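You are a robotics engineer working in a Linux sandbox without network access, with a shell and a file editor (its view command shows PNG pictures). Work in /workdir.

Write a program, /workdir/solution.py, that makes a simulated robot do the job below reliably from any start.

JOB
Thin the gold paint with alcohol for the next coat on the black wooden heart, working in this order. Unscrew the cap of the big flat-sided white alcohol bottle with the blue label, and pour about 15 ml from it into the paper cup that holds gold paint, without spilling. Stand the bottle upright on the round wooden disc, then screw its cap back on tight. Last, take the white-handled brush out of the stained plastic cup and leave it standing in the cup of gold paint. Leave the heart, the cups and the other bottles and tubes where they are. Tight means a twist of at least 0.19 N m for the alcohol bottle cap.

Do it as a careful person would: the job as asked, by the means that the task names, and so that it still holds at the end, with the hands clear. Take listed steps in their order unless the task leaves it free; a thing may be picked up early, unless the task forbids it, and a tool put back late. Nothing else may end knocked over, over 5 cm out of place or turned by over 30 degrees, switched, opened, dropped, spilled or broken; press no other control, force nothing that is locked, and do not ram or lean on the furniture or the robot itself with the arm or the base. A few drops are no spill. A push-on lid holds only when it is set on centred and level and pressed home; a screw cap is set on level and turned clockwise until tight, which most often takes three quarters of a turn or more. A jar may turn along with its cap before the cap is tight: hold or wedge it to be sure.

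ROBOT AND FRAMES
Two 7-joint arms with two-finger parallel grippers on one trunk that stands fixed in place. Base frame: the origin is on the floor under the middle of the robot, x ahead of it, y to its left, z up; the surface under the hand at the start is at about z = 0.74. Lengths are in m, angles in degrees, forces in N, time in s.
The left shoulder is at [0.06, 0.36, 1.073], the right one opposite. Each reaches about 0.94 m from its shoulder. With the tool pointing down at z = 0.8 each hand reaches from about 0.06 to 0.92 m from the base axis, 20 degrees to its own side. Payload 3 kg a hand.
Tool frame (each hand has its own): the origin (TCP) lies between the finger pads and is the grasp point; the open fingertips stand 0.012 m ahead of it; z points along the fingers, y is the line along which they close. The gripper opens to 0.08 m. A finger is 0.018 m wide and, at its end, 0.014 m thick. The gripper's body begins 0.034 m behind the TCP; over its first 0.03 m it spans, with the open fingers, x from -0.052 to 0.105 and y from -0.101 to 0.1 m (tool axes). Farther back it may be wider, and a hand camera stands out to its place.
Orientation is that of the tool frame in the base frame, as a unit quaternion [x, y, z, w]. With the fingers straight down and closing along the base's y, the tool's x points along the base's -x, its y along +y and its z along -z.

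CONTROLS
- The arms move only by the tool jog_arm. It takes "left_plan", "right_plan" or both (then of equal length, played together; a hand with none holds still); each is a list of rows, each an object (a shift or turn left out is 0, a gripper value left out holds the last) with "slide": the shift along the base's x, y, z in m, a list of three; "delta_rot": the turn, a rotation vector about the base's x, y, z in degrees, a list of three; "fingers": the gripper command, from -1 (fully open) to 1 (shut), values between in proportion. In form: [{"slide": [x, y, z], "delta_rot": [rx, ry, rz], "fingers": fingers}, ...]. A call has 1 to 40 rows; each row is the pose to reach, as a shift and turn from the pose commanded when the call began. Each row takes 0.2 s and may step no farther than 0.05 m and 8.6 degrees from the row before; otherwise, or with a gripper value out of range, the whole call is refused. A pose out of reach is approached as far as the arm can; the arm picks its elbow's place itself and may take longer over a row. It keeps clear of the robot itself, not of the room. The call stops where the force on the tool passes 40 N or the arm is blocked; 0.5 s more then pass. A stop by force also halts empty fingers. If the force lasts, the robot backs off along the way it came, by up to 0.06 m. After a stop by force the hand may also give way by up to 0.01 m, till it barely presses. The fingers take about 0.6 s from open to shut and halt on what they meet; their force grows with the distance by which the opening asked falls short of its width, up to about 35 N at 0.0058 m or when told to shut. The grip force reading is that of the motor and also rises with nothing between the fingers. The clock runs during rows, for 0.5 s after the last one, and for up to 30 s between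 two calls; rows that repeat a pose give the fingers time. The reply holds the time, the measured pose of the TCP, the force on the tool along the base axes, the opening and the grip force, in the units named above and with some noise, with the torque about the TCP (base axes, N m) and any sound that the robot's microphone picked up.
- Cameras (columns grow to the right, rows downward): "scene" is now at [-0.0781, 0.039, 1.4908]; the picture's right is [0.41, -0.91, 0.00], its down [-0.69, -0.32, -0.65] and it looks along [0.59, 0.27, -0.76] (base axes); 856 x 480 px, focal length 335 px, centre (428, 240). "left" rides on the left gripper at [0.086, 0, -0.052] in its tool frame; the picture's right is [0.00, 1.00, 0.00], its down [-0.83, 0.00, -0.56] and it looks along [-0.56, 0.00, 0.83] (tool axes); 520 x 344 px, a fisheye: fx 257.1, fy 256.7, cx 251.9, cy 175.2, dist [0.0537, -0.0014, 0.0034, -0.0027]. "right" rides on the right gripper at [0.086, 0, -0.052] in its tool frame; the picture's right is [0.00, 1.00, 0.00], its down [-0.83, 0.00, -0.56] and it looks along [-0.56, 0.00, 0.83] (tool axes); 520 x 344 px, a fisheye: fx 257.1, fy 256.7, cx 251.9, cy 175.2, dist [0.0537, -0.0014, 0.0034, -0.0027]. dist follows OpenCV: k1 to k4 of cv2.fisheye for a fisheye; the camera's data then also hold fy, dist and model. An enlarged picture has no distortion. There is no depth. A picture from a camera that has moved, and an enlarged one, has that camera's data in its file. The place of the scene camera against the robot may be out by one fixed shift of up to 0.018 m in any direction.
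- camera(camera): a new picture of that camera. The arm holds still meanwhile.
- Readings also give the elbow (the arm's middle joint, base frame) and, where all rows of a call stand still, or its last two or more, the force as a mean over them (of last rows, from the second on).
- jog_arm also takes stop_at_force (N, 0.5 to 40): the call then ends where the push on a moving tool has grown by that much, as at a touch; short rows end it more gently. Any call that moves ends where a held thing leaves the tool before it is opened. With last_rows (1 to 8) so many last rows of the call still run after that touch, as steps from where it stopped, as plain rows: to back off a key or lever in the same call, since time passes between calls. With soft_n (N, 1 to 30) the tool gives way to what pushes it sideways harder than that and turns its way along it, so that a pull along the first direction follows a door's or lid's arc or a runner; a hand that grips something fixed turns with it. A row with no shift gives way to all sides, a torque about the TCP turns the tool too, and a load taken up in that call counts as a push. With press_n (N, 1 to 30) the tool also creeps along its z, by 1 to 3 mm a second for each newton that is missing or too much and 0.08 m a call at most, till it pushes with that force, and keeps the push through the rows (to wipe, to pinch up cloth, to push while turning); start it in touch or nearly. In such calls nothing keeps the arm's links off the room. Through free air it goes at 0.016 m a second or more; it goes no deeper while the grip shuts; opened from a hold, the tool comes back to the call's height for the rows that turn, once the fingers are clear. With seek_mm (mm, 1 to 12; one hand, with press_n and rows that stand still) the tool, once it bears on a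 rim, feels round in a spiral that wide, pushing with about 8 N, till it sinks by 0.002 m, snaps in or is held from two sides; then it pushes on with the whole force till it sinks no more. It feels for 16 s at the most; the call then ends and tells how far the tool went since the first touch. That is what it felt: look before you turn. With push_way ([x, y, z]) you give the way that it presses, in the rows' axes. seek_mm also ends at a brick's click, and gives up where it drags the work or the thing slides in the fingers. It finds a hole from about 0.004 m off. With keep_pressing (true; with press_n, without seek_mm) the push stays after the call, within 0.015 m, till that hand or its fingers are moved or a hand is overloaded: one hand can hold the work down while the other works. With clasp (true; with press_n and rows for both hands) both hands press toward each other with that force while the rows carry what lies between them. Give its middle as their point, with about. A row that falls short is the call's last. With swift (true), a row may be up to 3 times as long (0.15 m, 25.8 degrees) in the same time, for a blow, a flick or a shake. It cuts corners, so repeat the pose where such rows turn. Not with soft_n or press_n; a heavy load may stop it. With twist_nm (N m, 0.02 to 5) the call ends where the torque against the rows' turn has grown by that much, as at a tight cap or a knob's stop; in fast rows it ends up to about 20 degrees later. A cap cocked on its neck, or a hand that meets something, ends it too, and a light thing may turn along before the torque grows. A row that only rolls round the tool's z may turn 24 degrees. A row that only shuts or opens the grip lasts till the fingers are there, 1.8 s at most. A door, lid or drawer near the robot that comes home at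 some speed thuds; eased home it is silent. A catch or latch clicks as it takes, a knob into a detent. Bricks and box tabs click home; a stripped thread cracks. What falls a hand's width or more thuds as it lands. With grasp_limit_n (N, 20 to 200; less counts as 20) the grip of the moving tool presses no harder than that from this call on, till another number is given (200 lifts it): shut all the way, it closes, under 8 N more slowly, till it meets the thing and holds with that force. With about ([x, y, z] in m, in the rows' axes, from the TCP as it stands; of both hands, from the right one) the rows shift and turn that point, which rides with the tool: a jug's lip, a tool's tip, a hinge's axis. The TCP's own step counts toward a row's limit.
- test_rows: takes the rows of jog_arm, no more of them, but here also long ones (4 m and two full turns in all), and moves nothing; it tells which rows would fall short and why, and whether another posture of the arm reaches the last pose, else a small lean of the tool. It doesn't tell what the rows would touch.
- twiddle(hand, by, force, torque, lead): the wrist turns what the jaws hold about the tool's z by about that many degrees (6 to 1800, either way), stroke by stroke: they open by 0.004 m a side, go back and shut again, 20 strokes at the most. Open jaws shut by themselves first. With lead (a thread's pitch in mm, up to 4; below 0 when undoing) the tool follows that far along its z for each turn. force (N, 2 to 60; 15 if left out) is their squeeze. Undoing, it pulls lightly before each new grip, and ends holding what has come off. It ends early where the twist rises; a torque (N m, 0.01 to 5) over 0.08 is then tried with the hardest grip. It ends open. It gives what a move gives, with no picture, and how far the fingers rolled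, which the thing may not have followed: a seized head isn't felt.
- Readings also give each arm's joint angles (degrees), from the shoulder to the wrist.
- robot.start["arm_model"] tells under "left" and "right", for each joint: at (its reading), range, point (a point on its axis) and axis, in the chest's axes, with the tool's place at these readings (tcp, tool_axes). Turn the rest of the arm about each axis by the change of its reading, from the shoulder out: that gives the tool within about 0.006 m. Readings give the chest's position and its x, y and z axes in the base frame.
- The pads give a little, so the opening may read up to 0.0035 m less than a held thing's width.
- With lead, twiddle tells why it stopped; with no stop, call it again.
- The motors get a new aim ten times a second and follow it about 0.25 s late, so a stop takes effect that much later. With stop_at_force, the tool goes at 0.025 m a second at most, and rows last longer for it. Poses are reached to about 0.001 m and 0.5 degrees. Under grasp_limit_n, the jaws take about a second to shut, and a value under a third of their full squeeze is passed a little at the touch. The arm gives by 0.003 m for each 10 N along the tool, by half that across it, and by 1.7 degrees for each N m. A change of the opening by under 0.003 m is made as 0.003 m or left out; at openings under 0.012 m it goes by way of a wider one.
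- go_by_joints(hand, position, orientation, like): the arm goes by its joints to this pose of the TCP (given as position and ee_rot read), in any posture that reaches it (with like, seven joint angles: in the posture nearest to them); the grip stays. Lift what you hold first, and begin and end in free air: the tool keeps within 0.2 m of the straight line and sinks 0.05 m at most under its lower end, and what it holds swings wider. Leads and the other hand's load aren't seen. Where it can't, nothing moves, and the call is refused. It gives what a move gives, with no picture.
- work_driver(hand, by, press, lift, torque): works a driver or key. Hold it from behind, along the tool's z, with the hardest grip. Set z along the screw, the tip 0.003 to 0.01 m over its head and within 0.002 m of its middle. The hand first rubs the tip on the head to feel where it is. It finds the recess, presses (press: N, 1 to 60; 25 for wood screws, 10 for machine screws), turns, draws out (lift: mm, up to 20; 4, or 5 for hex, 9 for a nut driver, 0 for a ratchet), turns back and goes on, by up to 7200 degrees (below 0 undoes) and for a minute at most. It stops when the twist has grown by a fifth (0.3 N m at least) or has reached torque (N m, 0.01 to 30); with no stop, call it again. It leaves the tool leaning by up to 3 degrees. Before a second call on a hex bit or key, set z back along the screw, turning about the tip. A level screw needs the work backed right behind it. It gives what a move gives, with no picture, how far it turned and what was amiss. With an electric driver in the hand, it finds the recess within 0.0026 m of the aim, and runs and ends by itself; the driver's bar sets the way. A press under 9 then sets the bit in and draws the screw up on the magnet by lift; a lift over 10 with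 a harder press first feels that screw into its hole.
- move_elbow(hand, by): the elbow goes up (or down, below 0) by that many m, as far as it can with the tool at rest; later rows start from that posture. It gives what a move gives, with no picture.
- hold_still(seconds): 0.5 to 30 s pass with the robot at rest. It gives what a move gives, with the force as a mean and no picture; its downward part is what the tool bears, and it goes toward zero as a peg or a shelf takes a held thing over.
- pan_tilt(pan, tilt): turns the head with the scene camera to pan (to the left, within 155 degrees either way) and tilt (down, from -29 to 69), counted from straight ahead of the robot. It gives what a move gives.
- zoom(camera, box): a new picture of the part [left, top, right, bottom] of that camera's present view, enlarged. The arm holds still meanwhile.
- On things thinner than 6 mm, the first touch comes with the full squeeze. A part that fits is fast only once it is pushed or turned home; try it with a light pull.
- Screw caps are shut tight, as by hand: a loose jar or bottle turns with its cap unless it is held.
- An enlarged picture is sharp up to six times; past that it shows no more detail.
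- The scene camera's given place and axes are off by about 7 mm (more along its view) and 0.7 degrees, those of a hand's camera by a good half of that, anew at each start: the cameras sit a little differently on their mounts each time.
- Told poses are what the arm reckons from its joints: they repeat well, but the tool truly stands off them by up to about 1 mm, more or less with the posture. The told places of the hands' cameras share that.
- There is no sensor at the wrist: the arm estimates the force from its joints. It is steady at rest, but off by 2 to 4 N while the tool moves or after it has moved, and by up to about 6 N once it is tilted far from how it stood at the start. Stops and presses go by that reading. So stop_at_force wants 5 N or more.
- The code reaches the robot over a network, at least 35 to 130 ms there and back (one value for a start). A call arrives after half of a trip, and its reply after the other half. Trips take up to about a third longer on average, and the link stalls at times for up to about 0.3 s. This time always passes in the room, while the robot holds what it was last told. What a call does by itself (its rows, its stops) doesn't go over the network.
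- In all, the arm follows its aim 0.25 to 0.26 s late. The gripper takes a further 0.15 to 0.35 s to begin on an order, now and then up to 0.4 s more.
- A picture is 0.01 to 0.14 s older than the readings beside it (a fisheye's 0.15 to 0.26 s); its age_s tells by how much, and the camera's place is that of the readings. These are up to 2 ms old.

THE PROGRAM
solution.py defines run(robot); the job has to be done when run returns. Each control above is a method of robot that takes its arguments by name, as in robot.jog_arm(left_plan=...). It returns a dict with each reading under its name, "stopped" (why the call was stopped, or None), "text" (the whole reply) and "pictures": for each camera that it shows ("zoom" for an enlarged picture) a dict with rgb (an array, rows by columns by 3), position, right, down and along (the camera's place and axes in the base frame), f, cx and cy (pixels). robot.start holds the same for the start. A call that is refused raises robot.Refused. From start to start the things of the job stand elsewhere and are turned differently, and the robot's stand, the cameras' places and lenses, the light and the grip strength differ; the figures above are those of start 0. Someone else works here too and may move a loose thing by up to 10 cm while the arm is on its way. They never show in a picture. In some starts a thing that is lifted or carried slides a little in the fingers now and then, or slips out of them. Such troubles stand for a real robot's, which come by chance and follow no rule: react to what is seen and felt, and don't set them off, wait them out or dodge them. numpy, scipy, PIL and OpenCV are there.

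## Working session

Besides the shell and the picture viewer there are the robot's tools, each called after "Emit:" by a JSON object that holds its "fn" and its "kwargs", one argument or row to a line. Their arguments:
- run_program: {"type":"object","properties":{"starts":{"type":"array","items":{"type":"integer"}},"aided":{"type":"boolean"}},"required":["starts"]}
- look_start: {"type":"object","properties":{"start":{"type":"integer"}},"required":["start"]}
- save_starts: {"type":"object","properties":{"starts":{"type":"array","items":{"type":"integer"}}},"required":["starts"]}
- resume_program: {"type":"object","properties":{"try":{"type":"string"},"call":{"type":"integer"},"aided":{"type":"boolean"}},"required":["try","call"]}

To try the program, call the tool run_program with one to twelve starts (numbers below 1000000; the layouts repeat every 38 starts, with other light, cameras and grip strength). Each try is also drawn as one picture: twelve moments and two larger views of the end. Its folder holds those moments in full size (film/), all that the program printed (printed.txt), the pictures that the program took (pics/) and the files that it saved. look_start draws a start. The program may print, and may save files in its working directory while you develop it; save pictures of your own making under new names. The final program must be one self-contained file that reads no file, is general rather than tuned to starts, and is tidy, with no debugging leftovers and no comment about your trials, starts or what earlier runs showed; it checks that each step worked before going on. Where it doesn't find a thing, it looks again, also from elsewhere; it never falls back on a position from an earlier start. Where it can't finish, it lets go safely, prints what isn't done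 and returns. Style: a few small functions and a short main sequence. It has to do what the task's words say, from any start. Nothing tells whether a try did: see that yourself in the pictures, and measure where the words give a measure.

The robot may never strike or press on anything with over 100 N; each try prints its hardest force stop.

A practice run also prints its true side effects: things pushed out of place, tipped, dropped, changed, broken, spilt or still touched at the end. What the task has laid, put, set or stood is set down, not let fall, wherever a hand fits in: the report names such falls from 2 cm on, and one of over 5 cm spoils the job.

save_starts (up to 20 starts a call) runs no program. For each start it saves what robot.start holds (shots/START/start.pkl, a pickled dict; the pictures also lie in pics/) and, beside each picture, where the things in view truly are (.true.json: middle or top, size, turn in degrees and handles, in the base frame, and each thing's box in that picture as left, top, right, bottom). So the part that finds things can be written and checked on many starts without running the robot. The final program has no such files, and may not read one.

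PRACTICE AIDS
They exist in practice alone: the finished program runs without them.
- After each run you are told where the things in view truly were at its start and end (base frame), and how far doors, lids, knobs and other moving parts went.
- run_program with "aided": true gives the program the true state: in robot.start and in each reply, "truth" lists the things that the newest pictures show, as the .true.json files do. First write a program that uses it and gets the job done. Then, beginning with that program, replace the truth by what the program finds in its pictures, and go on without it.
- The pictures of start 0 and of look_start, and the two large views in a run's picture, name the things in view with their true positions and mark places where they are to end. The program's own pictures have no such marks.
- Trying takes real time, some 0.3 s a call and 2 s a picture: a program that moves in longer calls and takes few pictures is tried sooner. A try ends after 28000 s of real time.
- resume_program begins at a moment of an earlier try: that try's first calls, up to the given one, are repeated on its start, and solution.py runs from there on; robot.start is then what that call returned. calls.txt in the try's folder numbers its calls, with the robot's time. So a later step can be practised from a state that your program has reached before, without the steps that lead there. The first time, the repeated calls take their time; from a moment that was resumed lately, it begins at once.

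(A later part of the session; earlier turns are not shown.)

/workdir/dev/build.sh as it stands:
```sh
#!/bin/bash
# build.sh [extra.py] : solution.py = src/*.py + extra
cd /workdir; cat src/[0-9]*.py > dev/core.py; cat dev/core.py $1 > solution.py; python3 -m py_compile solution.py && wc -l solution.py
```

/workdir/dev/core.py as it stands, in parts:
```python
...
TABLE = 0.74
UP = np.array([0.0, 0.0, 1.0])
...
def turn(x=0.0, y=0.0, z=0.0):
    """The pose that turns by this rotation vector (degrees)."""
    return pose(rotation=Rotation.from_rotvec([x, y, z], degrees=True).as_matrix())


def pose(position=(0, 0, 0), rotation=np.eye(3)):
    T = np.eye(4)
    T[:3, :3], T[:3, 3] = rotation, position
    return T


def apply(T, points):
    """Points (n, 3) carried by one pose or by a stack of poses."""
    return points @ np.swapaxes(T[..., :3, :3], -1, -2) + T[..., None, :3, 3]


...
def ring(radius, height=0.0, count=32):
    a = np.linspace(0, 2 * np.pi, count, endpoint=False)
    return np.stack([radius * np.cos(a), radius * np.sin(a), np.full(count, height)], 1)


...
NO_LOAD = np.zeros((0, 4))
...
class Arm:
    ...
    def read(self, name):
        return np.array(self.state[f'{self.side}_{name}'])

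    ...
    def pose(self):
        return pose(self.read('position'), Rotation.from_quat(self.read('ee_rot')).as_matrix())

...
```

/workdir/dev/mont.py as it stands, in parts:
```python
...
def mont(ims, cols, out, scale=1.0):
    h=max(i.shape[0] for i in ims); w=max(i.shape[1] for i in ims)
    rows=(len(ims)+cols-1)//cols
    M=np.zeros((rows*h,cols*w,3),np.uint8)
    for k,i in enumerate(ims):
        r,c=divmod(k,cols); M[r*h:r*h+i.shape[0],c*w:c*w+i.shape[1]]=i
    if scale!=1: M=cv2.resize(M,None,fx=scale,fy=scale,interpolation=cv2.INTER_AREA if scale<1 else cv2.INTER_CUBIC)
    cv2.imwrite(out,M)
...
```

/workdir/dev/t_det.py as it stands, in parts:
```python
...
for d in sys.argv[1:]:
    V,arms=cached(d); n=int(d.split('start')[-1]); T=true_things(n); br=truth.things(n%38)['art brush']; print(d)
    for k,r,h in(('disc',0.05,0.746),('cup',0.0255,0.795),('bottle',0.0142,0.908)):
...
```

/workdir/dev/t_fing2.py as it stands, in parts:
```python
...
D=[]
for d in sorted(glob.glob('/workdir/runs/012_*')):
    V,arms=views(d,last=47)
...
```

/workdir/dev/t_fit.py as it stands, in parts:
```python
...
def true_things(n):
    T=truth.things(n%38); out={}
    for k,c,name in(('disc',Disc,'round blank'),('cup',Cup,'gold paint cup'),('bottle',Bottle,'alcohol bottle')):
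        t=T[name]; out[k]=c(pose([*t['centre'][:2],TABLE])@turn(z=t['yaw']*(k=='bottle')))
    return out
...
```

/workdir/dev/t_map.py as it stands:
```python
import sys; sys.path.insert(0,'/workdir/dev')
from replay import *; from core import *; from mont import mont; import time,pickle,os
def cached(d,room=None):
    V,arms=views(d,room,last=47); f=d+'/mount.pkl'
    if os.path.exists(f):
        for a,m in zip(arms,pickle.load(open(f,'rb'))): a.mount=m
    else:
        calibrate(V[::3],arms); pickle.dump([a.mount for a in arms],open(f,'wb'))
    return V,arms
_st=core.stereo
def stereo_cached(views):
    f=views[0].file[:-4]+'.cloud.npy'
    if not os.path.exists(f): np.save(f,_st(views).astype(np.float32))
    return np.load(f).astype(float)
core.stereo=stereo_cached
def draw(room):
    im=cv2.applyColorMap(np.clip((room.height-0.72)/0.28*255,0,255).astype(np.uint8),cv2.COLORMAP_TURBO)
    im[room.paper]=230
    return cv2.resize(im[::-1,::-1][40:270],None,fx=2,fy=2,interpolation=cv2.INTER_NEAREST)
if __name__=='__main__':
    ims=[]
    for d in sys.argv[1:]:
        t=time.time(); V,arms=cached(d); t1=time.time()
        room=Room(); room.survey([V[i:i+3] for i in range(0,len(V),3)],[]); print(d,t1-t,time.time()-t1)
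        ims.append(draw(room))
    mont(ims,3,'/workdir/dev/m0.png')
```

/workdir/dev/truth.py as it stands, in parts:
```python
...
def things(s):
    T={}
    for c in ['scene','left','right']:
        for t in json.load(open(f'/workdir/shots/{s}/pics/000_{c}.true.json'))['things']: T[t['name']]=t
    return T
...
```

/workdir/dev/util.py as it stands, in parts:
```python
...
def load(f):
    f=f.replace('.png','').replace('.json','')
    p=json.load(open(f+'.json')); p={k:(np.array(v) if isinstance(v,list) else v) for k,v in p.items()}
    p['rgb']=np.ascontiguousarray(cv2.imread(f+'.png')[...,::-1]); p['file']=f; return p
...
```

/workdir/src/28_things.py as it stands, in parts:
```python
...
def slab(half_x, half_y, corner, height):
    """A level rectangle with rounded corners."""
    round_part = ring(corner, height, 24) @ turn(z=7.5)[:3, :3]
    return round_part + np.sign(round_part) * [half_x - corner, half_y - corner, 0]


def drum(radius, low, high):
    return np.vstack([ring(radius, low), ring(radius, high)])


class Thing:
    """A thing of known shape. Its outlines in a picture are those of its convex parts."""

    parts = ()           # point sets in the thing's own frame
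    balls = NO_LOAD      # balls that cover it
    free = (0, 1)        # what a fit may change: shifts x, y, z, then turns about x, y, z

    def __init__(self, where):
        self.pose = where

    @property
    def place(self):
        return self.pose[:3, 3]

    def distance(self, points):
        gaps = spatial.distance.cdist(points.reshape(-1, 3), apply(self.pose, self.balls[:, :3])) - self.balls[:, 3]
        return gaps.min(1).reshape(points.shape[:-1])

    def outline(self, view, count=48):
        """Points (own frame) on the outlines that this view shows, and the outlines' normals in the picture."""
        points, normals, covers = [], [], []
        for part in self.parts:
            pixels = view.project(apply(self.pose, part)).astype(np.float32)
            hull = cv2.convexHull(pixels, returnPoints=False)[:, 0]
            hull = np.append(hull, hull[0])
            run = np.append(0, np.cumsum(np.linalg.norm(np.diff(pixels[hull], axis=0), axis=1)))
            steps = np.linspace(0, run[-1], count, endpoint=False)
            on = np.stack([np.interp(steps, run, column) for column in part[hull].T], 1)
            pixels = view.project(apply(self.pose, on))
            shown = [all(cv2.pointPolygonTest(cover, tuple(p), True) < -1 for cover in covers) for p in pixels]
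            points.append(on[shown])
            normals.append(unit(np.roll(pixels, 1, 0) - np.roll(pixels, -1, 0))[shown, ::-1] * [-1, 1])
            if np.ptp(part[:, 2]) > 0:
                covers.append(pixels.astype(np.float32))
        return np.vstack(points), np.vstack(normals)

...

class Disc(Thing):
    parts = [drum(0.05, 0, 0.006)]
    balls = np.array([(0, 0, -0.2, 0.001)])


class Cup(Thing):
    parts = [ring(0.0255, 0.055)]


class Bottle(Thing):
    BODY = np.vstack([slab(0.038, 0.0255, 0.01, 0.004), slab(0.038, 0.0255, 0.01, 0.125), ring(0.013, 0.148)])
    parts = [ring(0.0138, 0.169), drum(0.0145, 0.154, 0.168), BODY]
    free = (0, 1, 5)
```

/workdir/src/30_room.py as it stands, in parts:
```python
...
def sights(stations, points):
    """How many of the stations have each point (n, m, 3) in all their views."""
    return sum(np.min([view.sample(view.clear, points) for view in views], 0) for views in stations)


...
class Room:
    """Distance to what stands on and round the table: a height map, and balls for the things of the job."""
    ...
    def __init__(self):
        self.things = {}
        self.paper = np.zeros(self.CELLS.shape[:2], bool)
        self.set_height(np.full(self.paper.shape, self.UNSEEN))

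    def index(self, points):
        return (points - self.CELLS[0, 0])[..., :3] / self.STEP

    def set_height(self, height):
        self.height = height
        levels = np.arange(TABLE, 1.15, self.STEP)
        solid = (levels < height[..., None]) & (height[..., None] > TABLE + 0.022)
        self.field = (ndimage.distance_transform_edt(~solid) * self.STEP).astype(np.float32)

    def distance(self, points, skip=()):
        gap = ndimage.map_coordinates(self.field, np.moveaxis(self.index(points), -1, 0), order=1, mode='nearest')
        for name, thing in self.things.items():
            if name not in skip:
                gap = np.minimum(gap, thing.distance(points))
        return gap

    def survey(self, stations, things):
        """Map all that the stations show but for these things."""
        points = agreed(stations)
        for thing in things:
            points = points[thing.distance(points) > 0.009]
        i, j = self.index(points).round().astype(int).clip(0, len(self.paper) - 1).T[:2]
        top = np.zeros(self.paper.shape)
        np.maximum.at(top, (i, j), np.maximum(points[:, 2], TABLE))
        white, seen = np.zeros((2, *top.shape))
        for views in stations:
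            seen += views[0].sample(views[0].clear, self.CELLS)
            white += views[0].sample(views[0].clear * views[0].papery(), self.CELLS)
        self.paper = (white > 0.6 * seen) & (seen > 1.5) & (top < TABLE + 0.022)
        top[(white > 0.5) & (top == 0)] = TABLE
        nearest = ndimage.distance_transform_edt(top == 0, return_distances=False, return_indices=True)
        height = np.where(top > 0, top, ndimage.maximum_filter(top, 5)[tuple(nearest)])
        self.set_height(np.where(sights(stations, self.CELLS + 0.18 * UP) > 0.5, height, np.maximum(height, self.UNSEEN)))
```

```bash
cd /workdir && python3 - <<'E'
p='/workdir/src/28_things.py'; s=open(p).read()
s=s.replace('''    parts = ()           # point sets in the thing's own frame
    balls = NO_LOAD      # balls that cover it
''','''    parts = ()           # point sets in the thing's own frame
    solids = ()          # upright blocks that hold it: half sizes x and y, corner radius, foot, top
    balls = NO_LOAD      # balls that cover it while it is carried
''')
a=s.index("    def distance(self, points):"); b=s.index("    def outline(self, view")
s=s[:a]+'''    def distance(self, points):
        local, gaps = (points - self.place) @ self.pose[:3, :3], []
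        for half_x, half_y, corner, foot, top in self.solids:
            out = np.maximum(np.abs(local - UP * (foot + top) / 2) - [half_x - corner, half_y - corner, (top - foot) / 2], 0)
            gaps.append(np.hypot(np.maximum(np.hypot(out[..., 0], out[..., 1]) - corner, 0), out[..., 2]))
        return np.min(gaps, 0)

'''+s[b:]
a=s.index("class Disc(Thing):")
s=s[:a]+'''class Disc(Thing):
    parts = [ring(0.05, 0.006)]
    solids = [(0.05, 0.05, 0.05, 0, 0.006)]


class Cup(Thing):
    parts = [ring(0.0255, 0.055)]
    solids = [(0.0285, 0.0285, 0.0285, 0, 0.056)]


class Tumbler(Thing):
    parts = [ring(0.026, 0.061)]
    solids = [(0.027, 0.027, 0.027, 0, 0.062)]


class Brush(Thing):
    """Its frame begins at the tip of the hairs and runs up the handle."""
    parts = [np.vstack([drum(0.0039, 0.07, 0.15), ring(0.002, 0.16)])]
    solids = [(0.004, 0.004, 0.004, 0, 0.16)]
    balls = np.array([(0, 0, z, 0.006) for z in np.arange(0.004, 0.16, 0.014)])
    free = (0, 1, 2, 3, 4)


class Cap(Thing):
    parts = [ring(0.0138, 0.015), drum(0.0145, 0, 0.014)]
    solids = [(0.0145, 0.0145, 0.0145, 0, 0.015)]
    balls = np.array([(0, 0, 0.0075, 0.016)])


class Bottle(Thing):
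    BODY = np.vstack([slab(0.038, 0.0255, 0.01, 0.004), slab(0.038, 0.0255, 0.01, 0.125), ring(0.013, 0.148)])
    CAPPED = [part + 0.154 * UP for part in Cap.parts] + [BODY]
    OPEN = [ring(0.0115, 0.166), drum(0.0125, 0.15, 0.166), BODY]
    parts = CAPPED
    solids = [(0.038, 0.0255, 0.01, 0, 0.128), (0.027, 0.02, 0.012, 0.128, 0.143), (0.0145, 0.0145, 0.0145, 0.143, 0.169)]
    balls = np.array([(x, y, z, 0.013) for x in (-0.026, 0, 0.026) for y in (-0.0135, 0.0135)
                      for z in np.linspace(0.011, 0.117, 6)] + [(0, 0, 0.128, 0.022), (0, 0, 0.156, 0.014)])
    free = (0, 1, 5)
'''
open(p,'w').write(s)
p='/workdir/src/30_room.py'; s=open(p).read()
s=s.replace("(height[..., None] > TABLE + 0.022)","(height[..., None] > TABLE + 0.014)").replace("(top < TABLE + 0.022)","(top < TABLE + 0.014)")
s=s.replace("        self.things = {}\n","        self.things = []\n")
s=s.replace('''        for name, thing in self.things.items():
            if name not in skip:''','''        for thing in self.things:
            if thing not in skip:''')
s=s.replace("def survey(self, stations, things):\n        \"\"\"Map all that the stations show but for these things.\"\"\"","def survey(self, stations):\n        \"\"\"Map all that the stations show but for the things of the job.\"\"\"").replace("for thing in things:","for thing in self.things:")
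open(p,'w').write(s)
E
sed -i 's/room.survey(\[V\[i:i+3\] for i in range(0,len(V),3)\],\[\])/room.survey([V[i:i+3] for i in range(0,len(V),3)])/' dev/t_map.py
dev/build.sh; cd dev; cat > world.py <<'E'
from t_fit import *
def stand(n):
    """table frame -> base frame of layout n"""
    b=truth.things(n%38)['art brush']; a=round((b['yaw']-179)/45)*45
    return pose([*b['centre'][:2],0])@turn(z=a)
def all_things(n):
    T=true_things(n); S=stand(n)
    T['tumbler']=Tumbler(S@pose([0,-0.026,TABLE])); T['brush']=Brush(S@pose([0,-0.040,0.7447])@turn(x=-30)); return T
def synthetic(n):
    W=np.load('/workdir/dev/world.npz'); room=Room(); T=all_things(n); room.things=list(T.values())
    P=apply(np.linalg.inv(stand(n)),Room.CELLS.reshape(-1,3)); ij=((P[:,:2]-W['o'])/0.003).round().astype(int).clip(0,len(W['h'])-1)
    h=W['h'][ij[:,0],ij[:,1]].reshape(room.paper.shape); room.paper=W['p'][ij[:,0],ij[:,1]].reshape(room.paper.shape)
    room.set_height(h); return room,T
if __name__=='__main__':
    o=np.array([-1.1,-1.2]); g=np.stack(np.broadcast_arrays(o[0]+np.arange(700)[:,None]*0.003,o[1]+np.arange(700)*0.003,TABLE),-1)
    H=[];PP=[]
    for d in sorted(glob.glob('/workdir/runs/012_*')):
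        n=int(d.split('start')[-1]); V,arms=cached(d); room=Room(); room.things=list(all_things(n).values()); st=[V[i:i+3] for i in range(0,len(V),3)]; room.survey(st)
        B=apply(stand(n),g); ij=room.index(B).round().astype(int)[...,:2].clip(0,len(room.paper)-1)
        ok=(sights(st,Room.CELLS+0.18*UP)>1.5)[ij[...,0],ij[...,1]]&(B[...,0]>0.2)
        H.append(np.where(ok,room.height[ij[...,0],ij[...,1]],np.nan)); PP.append(room.paper[ij[...,0],ij[...,1]]); print(d,flush=True)
    h=np.nan_to_num(np.nanpercentile(H,65,axis=0),nan=TABLE); p=np.mean(PP,0)>0.3
    np.savez('world.npz',h=h,p=p&(h<TABLE+0.014),o=o)
E
export OMP_NUM_THREADS=2; time python3 world.py 2>&1 | tail -1; python3 - <<'E'
from world import *
ims=[]
for n in (0,3,23):
    room,T=synthetic(n); ims.append(draw(room))
mont(ims,3,'m0.png')
E
```

```text
756 solution.py
  return fnb._ureduce(a,
real	5m51.669s
user	6m27.586s
sys	0m30.320s
```

View /workdir/dev/m0.png

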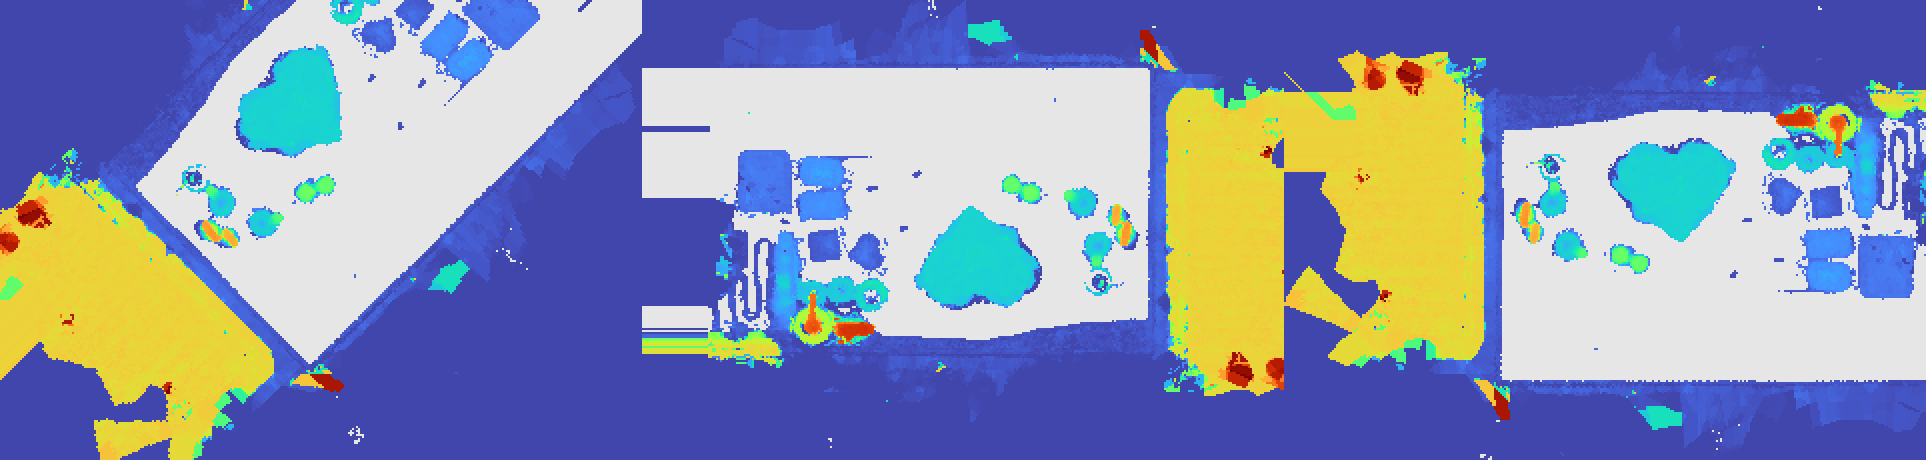

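```bash
cd /workdir; ls; ls dev src; wc -l src/*.py; cat src/10_base.py src/20_arm.py
```

```text
__pycache__
dev
pics
runs
shots
solution.py
src
start0
dev:
__pycache__
build.sh
core.py
fake.py
harness.py
kin.py
lib.py
m0.png
mont.py
replay.py
t_cal.py
t_det.py
t_fing.py
t_fing2.py
t_fit.py
t_map.py
truth.py
util.py
world.npz
world.py
x_survey.py

src:
10_base.py
20_arm.py
25_view.py
28_things.py
29_calibrate.py
30_room.py
35_survey.py
   76 src/10_base.py
  245 src/20_arm.py
   81 src/25_view.py
  145 src/28_things.py
   55 src/29_calibrate.py
   99 src/30_room.py
   55 src/35_survey.py
  756 total
"""Thin the gold paint: open the alcohol bottle, pour 15 ml, stand it on the disc, cap it, move the brush.

The hand cameras survey the table, calibrate themselves on it and map what stands there.
Every reach is then planned against that map, and every step is checked by sight or touch.
"""
import copy
import itertools

import cv2
import numpy as np
from scipy import ndimage, optimize, spatial
from scipy.spatial.transform import Rotation

TABLE = 0.74
UP = np.array([0.0, 0.0, 1.0])
RNG = np.random.default_rng(0)


class Trouble(Exception):
    """A step could not be done."""


# ---------------------------------------------------------------- geometry

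def unit(v):
    v = np.asarray(v, float)
    return v / (np.linalg.norm(v, axis=-1, keepdims=True) + 1e-12)


def turn(x=0.0, y=0.0, z=0.0):
    """The pose that turns by this rotation vector (degrees)."""
    return pose(rotation=Rotation.from_rotvec([x, y, z], degrees=True).as_matrix())


def pose(position=(0, 0, 0), rotation=np.eye(3)):
    T = np.eye(4)
    T[:3, :3], T[:3, 3] = rotation, position
    return T


def apply(T, points):
    """Points (n, 3) carried by one pose or by a stack of poses."""
    return points @ np.swapaxes(T[..., :3, :3], -1, -2) + T[..., None, :3, 3]


def raised(T, height):
    return pose(UP * height) @ T


def difference(a, b):
    """Shift and rotation vector (degrees) that lead from pose a to pose b."""
    rotation = Rotation.from_matrix(b[:3, :3] @ a[:3, :3].T)
    return b[:3, 3] - a[:3, 3], rotation.as_rotvec(degrees=True)


def between(a, b, count):
    """count poses on the straight way from a (left out) to b."""
    shift, spin = difference(a, b)
    return [pose(a[:3, 3] + s * shift, turn(*s * spin)[:3, :3] @ a[:3, :3])
            for s in np.linspace(0, 1, count + 1)[1:]]


def slant(pitch, camera_up=True):
    """A tool that points along +x, pitch degrees below level, its jaws closing level."""
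    return turn(y=90 + pitch) @ turn(z=180 * camera_up)


def ring(radius, height=0.0, count=32):
    a = np.linspace(0, 2 * np.pi, count, endpoint=False)
    return np.stack([radius * np.cos(a), radius * np.sin(a), np.full(count, height)], 1)


def ranked(scores, limit=None):
    """Indices of the finite scores, best first."""
    order = np.argsort(-scores)
    return order[np.isfinite(scores[order])][:limit]


# ---------------------------------------------------------------- the arms

CAMERA = pose([0.086, 0, -0.052]) @ turn(y=-34.25) @ turn(z=90)   # in the tool frame
# Balls that cover the hand: x, y, z in the tool frame, and radius.
HAND = np.array([(0, y, z, 0.024) for z in (-0.056, -0.092) for y in np.linspace(-0.083, 0.083, 7)]
                + [(0, 0, z, 0.048) for z in (-0.135, -0.175, -0.215, -0.255)]
                + [(-0.039, 0, -0.063, 0.025), (0.092, 0, -0.065, 0.021), (0.058, 0, -0.082, 0.013),
                   (0, -0.065, -0.132, 0.028), (0, 0.075, -0.118, 0.02)])
# Balls that cover the links: at a joint, then so far along two joint axes, and radius.
LINKS = [(1, 1, 0.06, 2, 0, 0.08), (1, 1, -0.06, 2, 0, 0.08), (2, 1, 0, 2, 0, 0.07),
         (3, 3, 0.055, 4, 0, 0.072), (3, 3, -0.055, 4, 0, 0.072),
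         (4, 4, 0.37, 5, 0, 0.065), (4, 4, 0.30, 5, 0, 0.062), (4, 4, 0.24, 5, 0.005, 0.06),
         (4, 4, 0.18, 5, 0.045, 0.052), (4, 4, 0.12, 5, 0.072, 0.046), (4, 4, 0.06, 5, 0.082, 0.05),
         (4, 4, 0, 5, 0.075, 0.062), (4, 4, 0, 5, 0.01, 0.058)]
NO_LOAD = np.zeros((0, 4))
OPEN = 0.08


class Arm:
    """One arm: its kinematics, its clearance from the room, and its moves."""

    def __init__(self, robot, state, side, room):
        self.robot, self.state, self.side, self.room = robot, state, side, room
        self.sign = 1 if side == 'left' else -1
        model, chest = state['arm_model'][side], np.array(state['chest position'])
        self.zero = np.array(model['at'])
        self.low, self.high = np.array(model['range']).T
        self.points, self.axes = model['point'] + chest, unit(model['axis'])
        self.tool = pose(model['tcp'] + chest, Rotation.from_matrix(np.transpose(model['tool_axes'])).as_matrix())
        self.column = np.array([(*self.points[0, :2], z, 0.095) for z in np.arange(TABLE + 0.05, 1.1, 0.07)])
        self.other = None
        self.load = NO_LOAD          # balls round what the hand holds, in the tool frame
        self.mount = np.eye(4)       # true pose of the hand camera in its nominal frame

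    def read(self, name):
        return np.array(self.state[f'{self.side}_{name}'])

    @property
    def joints(self):
        return self.read('joint angles')

    @property
    def pose(self):
        return pose(self.read('position'), Rotation.from_quat(self.read('ee_rot')).as_matrix())

    def forward(self, q):
        """Tool poses, joint points and joint axes for the postures q (n, 7)."""
        angles = np.radians(np.atleast_2d(q) - self.zero)[:, :, None, None]
        R, t = np.tile(np.eye(3), (len(angles), 1, 1)), np.zeros((len(angles), 3))
        points, axes = np.empty((2, len(angles), 7, 3))
        for i, (point, axis) in enumerate(zip(self.points, self.axes)):
            K = np.cross(np.eye(3), axis)
            points[:, i], axes[:, i] = R @ point + t, R @ axis
            R = R @ (np.eye(3) + np.sin(angles[:, i]) * K + (1 - np.cos(angles[:, i])) * (K @ K))
            t = points[:, i] - R @ point
        T = np.tile(np.eye(4), (len(angles), 1, 1))
        T[:, :3, :3], T[:, :3, 3] = R, t
        return T @ self.tool, points, axes

    def solve(self, q, error, rows=slice(0, 6), rounds=6):
        """Least joint steps, as the robot takes them, that cancel these rows of error(tool poses)."""
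        for _ in range(rounds):
            T, points, axes = self.forward(q)
            J = np.concatenate([np.cross(axes, T[:, None, :3, 3] - points), axes], 2)[:, :, rows]
            e = error(T)
            gram = J.transpose(0, 2, 1) @ J + 1e-4 * np.eye(J.shape[2])
            step = np.degrees(J @ np.linalg.solve(gram, e[..., None]))[..., 0]
            q = np.clip(q + step / np.maximum(1, np.abs(step).max(1, keepdims=True) / 25), self.low, self.high)
        return q, np.abs(e).max(1) < 0.002

    def inverse(self, goals, q, rounds=6):
        def error(T):
            spin = Rotation.from_matrix(goals[:, :3, :3] @ T[:, :3, :3].transpose(0, 2, 1))
            return np.concatenate([goals[:, :3, 3] - T[:, :3, 3], spin.as_rotvec()], 1)
        return self.solve(q, error, rounds=rounds)

    def balls(self, q, opening=None, load=None):
        """Centres (n, k, 3) and radii (k) of balls over the links, the hand and its load, in that order."""
        half = (self.read('opening') if opening is None else opening) / 2
        fingers = [(0, s * (half + y), z, 0.012) for s in (-1, 1) for y, z in ((0.006, 0.003), (0.017, -0.021))]
        carried = np.vstack([HAND, fingers, self.load if load is None else load])
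        T, points, axes = self.forward(q)
        links = [points[:, j] + s * axes[:, a] + t * axes[:, b] for j, a, s, b, t, _ in LINKS]
        centres = np.concatenate([np.stack(links, 1), apply(T, carried[:, :3])], 1)
        return centres, np.concatenate([[link[-1] for link in LINKS], carried[:, 3]])

    def outline(self):
        """Balls (base frame) that cover what the hand camera sees of its own fingers and their load."""
        half = self.read('opening') / 2
        fingers = [(0, s * (half + y), z, r) for s in (-1, 1)
                   for y, z, r in ((0.007, 0.005, 0.014), (0.011, -0.007, 0.014), (0.019, -0.02, 0.016), (0.024, -0.032, 0.016))]
        balls = np.vstack([fingers, self.load])
        return np.column_stack([apply(self.pose, balls[:, :3]), balls[:, 3]])

    def clearance(self, q, opening=None, load=None, skip=(), partner=None):
        """How far each posture keeps from the room (but for the things in skip) and from the robot.

        partner is the posture to assume for the other arm (False: leave that arm out)."""
        centres, radii = self.balls(q, opening, load)
        body = len(LINKS) + len(HAND) + 4
        gap = (self.room.distance(centres[:, 2:], skip) - radii[2:]).min(1)
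        gap = np.minimum(gap, (centres[:, :body, 2] - radii[:body] - TABLE).min(1))
        gap = np.minimum(gap, ball_gap(centres[:, 8:], radii[8:], self.column) - 0.01)
        rest = self.other.column
        if partner is not False:
            c, r = self.other.balls(self.other.joints if partner is None else partner)
            rest = np.vstack([rest, np.column_stack([c[0], r])])
        return np.minimum(gap, ball_gap(centres, radii, rest) - 0.005)

    def postures(self, paths, need=0.008, seeds=10, start=None, **how):
        """For each path of tool poses (c, m, 4, 4), the best posture to begin it in, and its score.

        The score grows with the clearance and with the room left in the joints; -inf means no way.
        With start, that posture is the only one to begin from."""
        paths = np.asarray(paths)
        seeds = seeds if start is None else 1
        q = RNG.uniform(self.low, self.high, (len(paths), seeds, 7)) * [.5, .6, .5, 1, 1, .7, 1]
        q[:, :, 3], q[:, 0] = 110, self.joints if start is None else start
        which = np.repeat(np.arange(len(paths)), seeds)
        q, ok = self.inverse(paths[which, 0], q.reshape(-1, 7), 22)
        first, score = q, np.full(len(q), np.inf)
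        for step in range(paths.shape[1]):
            which, first, last, score = which[ok], first[ok], q[ok], score[ok]
            if not len(which):
                break
            q, ok = self.inverse(paths[which, step], last, 5)
            room = np.minimum(np.minimum(q - self.low, self.high - q).min(1), 2 * (q[:, 3] - 29))
            gap = self.clearance(q, **how)
            ok &= (gap > need) & (room > 4) & (np.abs(q - last).max(1) < 30)
            score = np.minimum(score, np.minimum(gap / 0.03, 1) + 0.6 * np.minimum(room / 25, 1))
        else:
            which, first, score = which[ok], first[ok], score[ok]
        score = score - 0.0006 * np.abs(first - self.joints).sum(1)
        best, begin = np.full(len(paths), -np.inf), np.zeros((len(paths), 7))
        for i in np.argsort(score):
            best[which[i]], begin[which[i]] = score[i], first[i]
        return best, begin

    def route(self, goal, upright=None, begin=None, count=24, **how):
        """Postures that lead clear of everything to the posture goal, or None.

        upright is a direction in the tool frame that has to keep pointing up."""
        ends = np.array([self.joints if begin is None else begin, goal])
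        heights = self.forward(ends)[0][:, 2, 3]
        s = np.linspace(0, 1, count)
        need = np.minimum(0.025, self.clearance(ends, **how) - 0.002)
        need = np.minimum(0.025, np.minimum(need[0] + 0.1 * s, need[1] + 0.1 * (1 - s)))
        for tries, spread in ((12, 10), (120, 45), (400, 80)):
            bend = np.linspace(0, 1, tries)[:, None, None] * np.sin(np.pi * s)[:, None]
            q = ends[0] + np.outer(s, ends[1] - ends[0]) + bend * RNG.normal(0, spread, (tries, 1, 7))
            z = (np.interp(s, [0, 1], heights) + bend[..., 0] * RNG.uniform(0, 0.3, (tries, 1))).ravel()

            def error(T):
                lean = [] if upright is None else np.cross(T[:, :3, :3] @ upright, UP).T[:2]
                return np.column_stack([z - T[:, 2, 3], *lean])
            q, ok = self.solve(q.reshape(-1, 7), error, slice(2, 3 if upright is None else 5), 10)
            ok &= self.clearance(q, **how) > np.tile(need, tries)
            q = q.reshape(tries, count, 7)
            q[:, -1] = goal
            steps = np.abs(np.diff(q, axis=1)).max(2)
            good = ok.reshape(tries, count)[:, 1:-1].all(1) & (steps.max(1) < 22)
            if good.any():
                return q[np.where(good, steps.sum(1), np.inf).argmin()]
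        return None

    def call(self, control, **arguments):
        reply = getattr(self.robot, control)(**arguments)
        self.state.update(reply)
        return reply

    def follow(self, route, upright=None):
        """Drive along a route in hops short enough to stay on it."""
        tools, at = self.forward(route)[0], 0

        def straight(end):
            line = self.forward(np.linspace(route[at], route[end], end - at + 1))[0]
            stray = np.abs(line - tools[at:end + 1]).max(0)
            return stray[:3, 3].max() < 0.008 and stray[:3, :3].max() < (0.1 if upright is None else 0.05)
        while at < len(route) - 1:
            at = next(end for end in range(len(route) - 1, at, -1) if end == at + 1 or straight(end))
            reply = self.call('go_by_joints', hand=self.side, position=tools[at, :3, 3].tolist(),
                              orientation=Rotation.from_matrix(tools[at, :3, :3]).as_quat().tolist(),
                              like=route[at].tolist())
            if reply['stopped']:
                raise Trouble(f'the {self.side} arm was stopped on its way: {reply["stopped"]}')

    def travel(self, scores, postures, upright=None, **how):
        """Go to the best of these postures that can be reached; tells which."""
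        for i in ranked(scores, 8):
            route = self.route(postures[i], upright, **how)
            if route is not None:
                try:
                    self.follow(route, upright)
                    return i
                except self.robot.Refused:
                    continue
        raise Trouble(f'the {self.side} arm finds no clear way')

    def move(self, *goals, speed=0.1, spin=25, opening=None, **options):
        """Straight moves through the goals at speed (m/s) and spin (degrees/s); tells why it stopped."""
        poses = [self.pose]
        for goal in goals:
            shift, angle = map(np.linalg.norm, difference(poses[-1], goal))
            poses += between(poses[-1], goal, int(np.ceil(max(shift / speed, angle / spin, 0.01) / 0.2)))
        grip = {} if opening is None else {'fingers': 1 - 2 * opening / OPEN}
        for i in range(0, len(poses) - 1, 40):
            steps = [difference(poses[i], p) for p in poses[i + 1:i + 41]]
            rows = [{'slide': s.tolist(), 'delta_rot': r.tolist(), **grip} for s, r in steps]
            stopped = self.call('jog_arm', **{f'{self.side}_plan': rows}, **options)['stopped']
            if stopped:
                return stopped
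        return None

    def grip(self, opening, **options):
        """Set the jaws (0 shuts them); tells how far open they then are."""
        self.call('jog_arm', **{f'{self.side}_plan': [{'fingers': 1 - 2 * opening / OPEN}]}, **options)
        return float(self.read('opening'))

    def picture(self):
        self.call('hold_still', seconds=0.5)
        return View(self.robot.camera(camera=self.side)['pictures'][self.side], self)

    def park(self):
        spots = [pose([x, self.sign * y, z]) @ turn(z=yaw) @ slant(90, False)
                 for x, y, z in ((0.36, 0.56, 1.2), (0.42, 0.5, 1.25)) for yaw in range(-180, 180, 45)]
        self.travel(*self.postures(np.array(spots)[:, None]))


def aimed(eyes, targets, rolls=range(0, 360, 30)):
    """Tool poses that put the hand camera at each eye, facing its target, in each of the rolls."""
    eyes, targets = np.broadcast_arrays(np.atleast_2d(eyes), targets)
    along = unit(targets - eyes)
    right = unit(np.cross(along, [0.6, 0.8, 0]))
    cameras = np.array([pose(*p) for p in zip(eyes, np.stack([right, np.cross(along, right), along], 2))])
    tools = np.array([turn(z=roll) @ turn(x=-10) @ np.linalg.inv(CAMERA) for roll in rolls])
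    return (cameras[:, None] @ tools).reshape(-1, 4, 4)


def ball_gap(centres, radii, balls):
    """Least gap of each set of balls (n, k, 3) from the balls (m, 4)."""
    gaps = [(spatial.distance.cdist(part.reshape(-1, 3), balls[:, :3]) - balls[:, 3]).min(1)
            for part in np.array_split(centres, len(centres) // 500 + 1)]
    return (np.concatenate(gaps).reshape(centres.shape[:2]) - radii).min(1)
```

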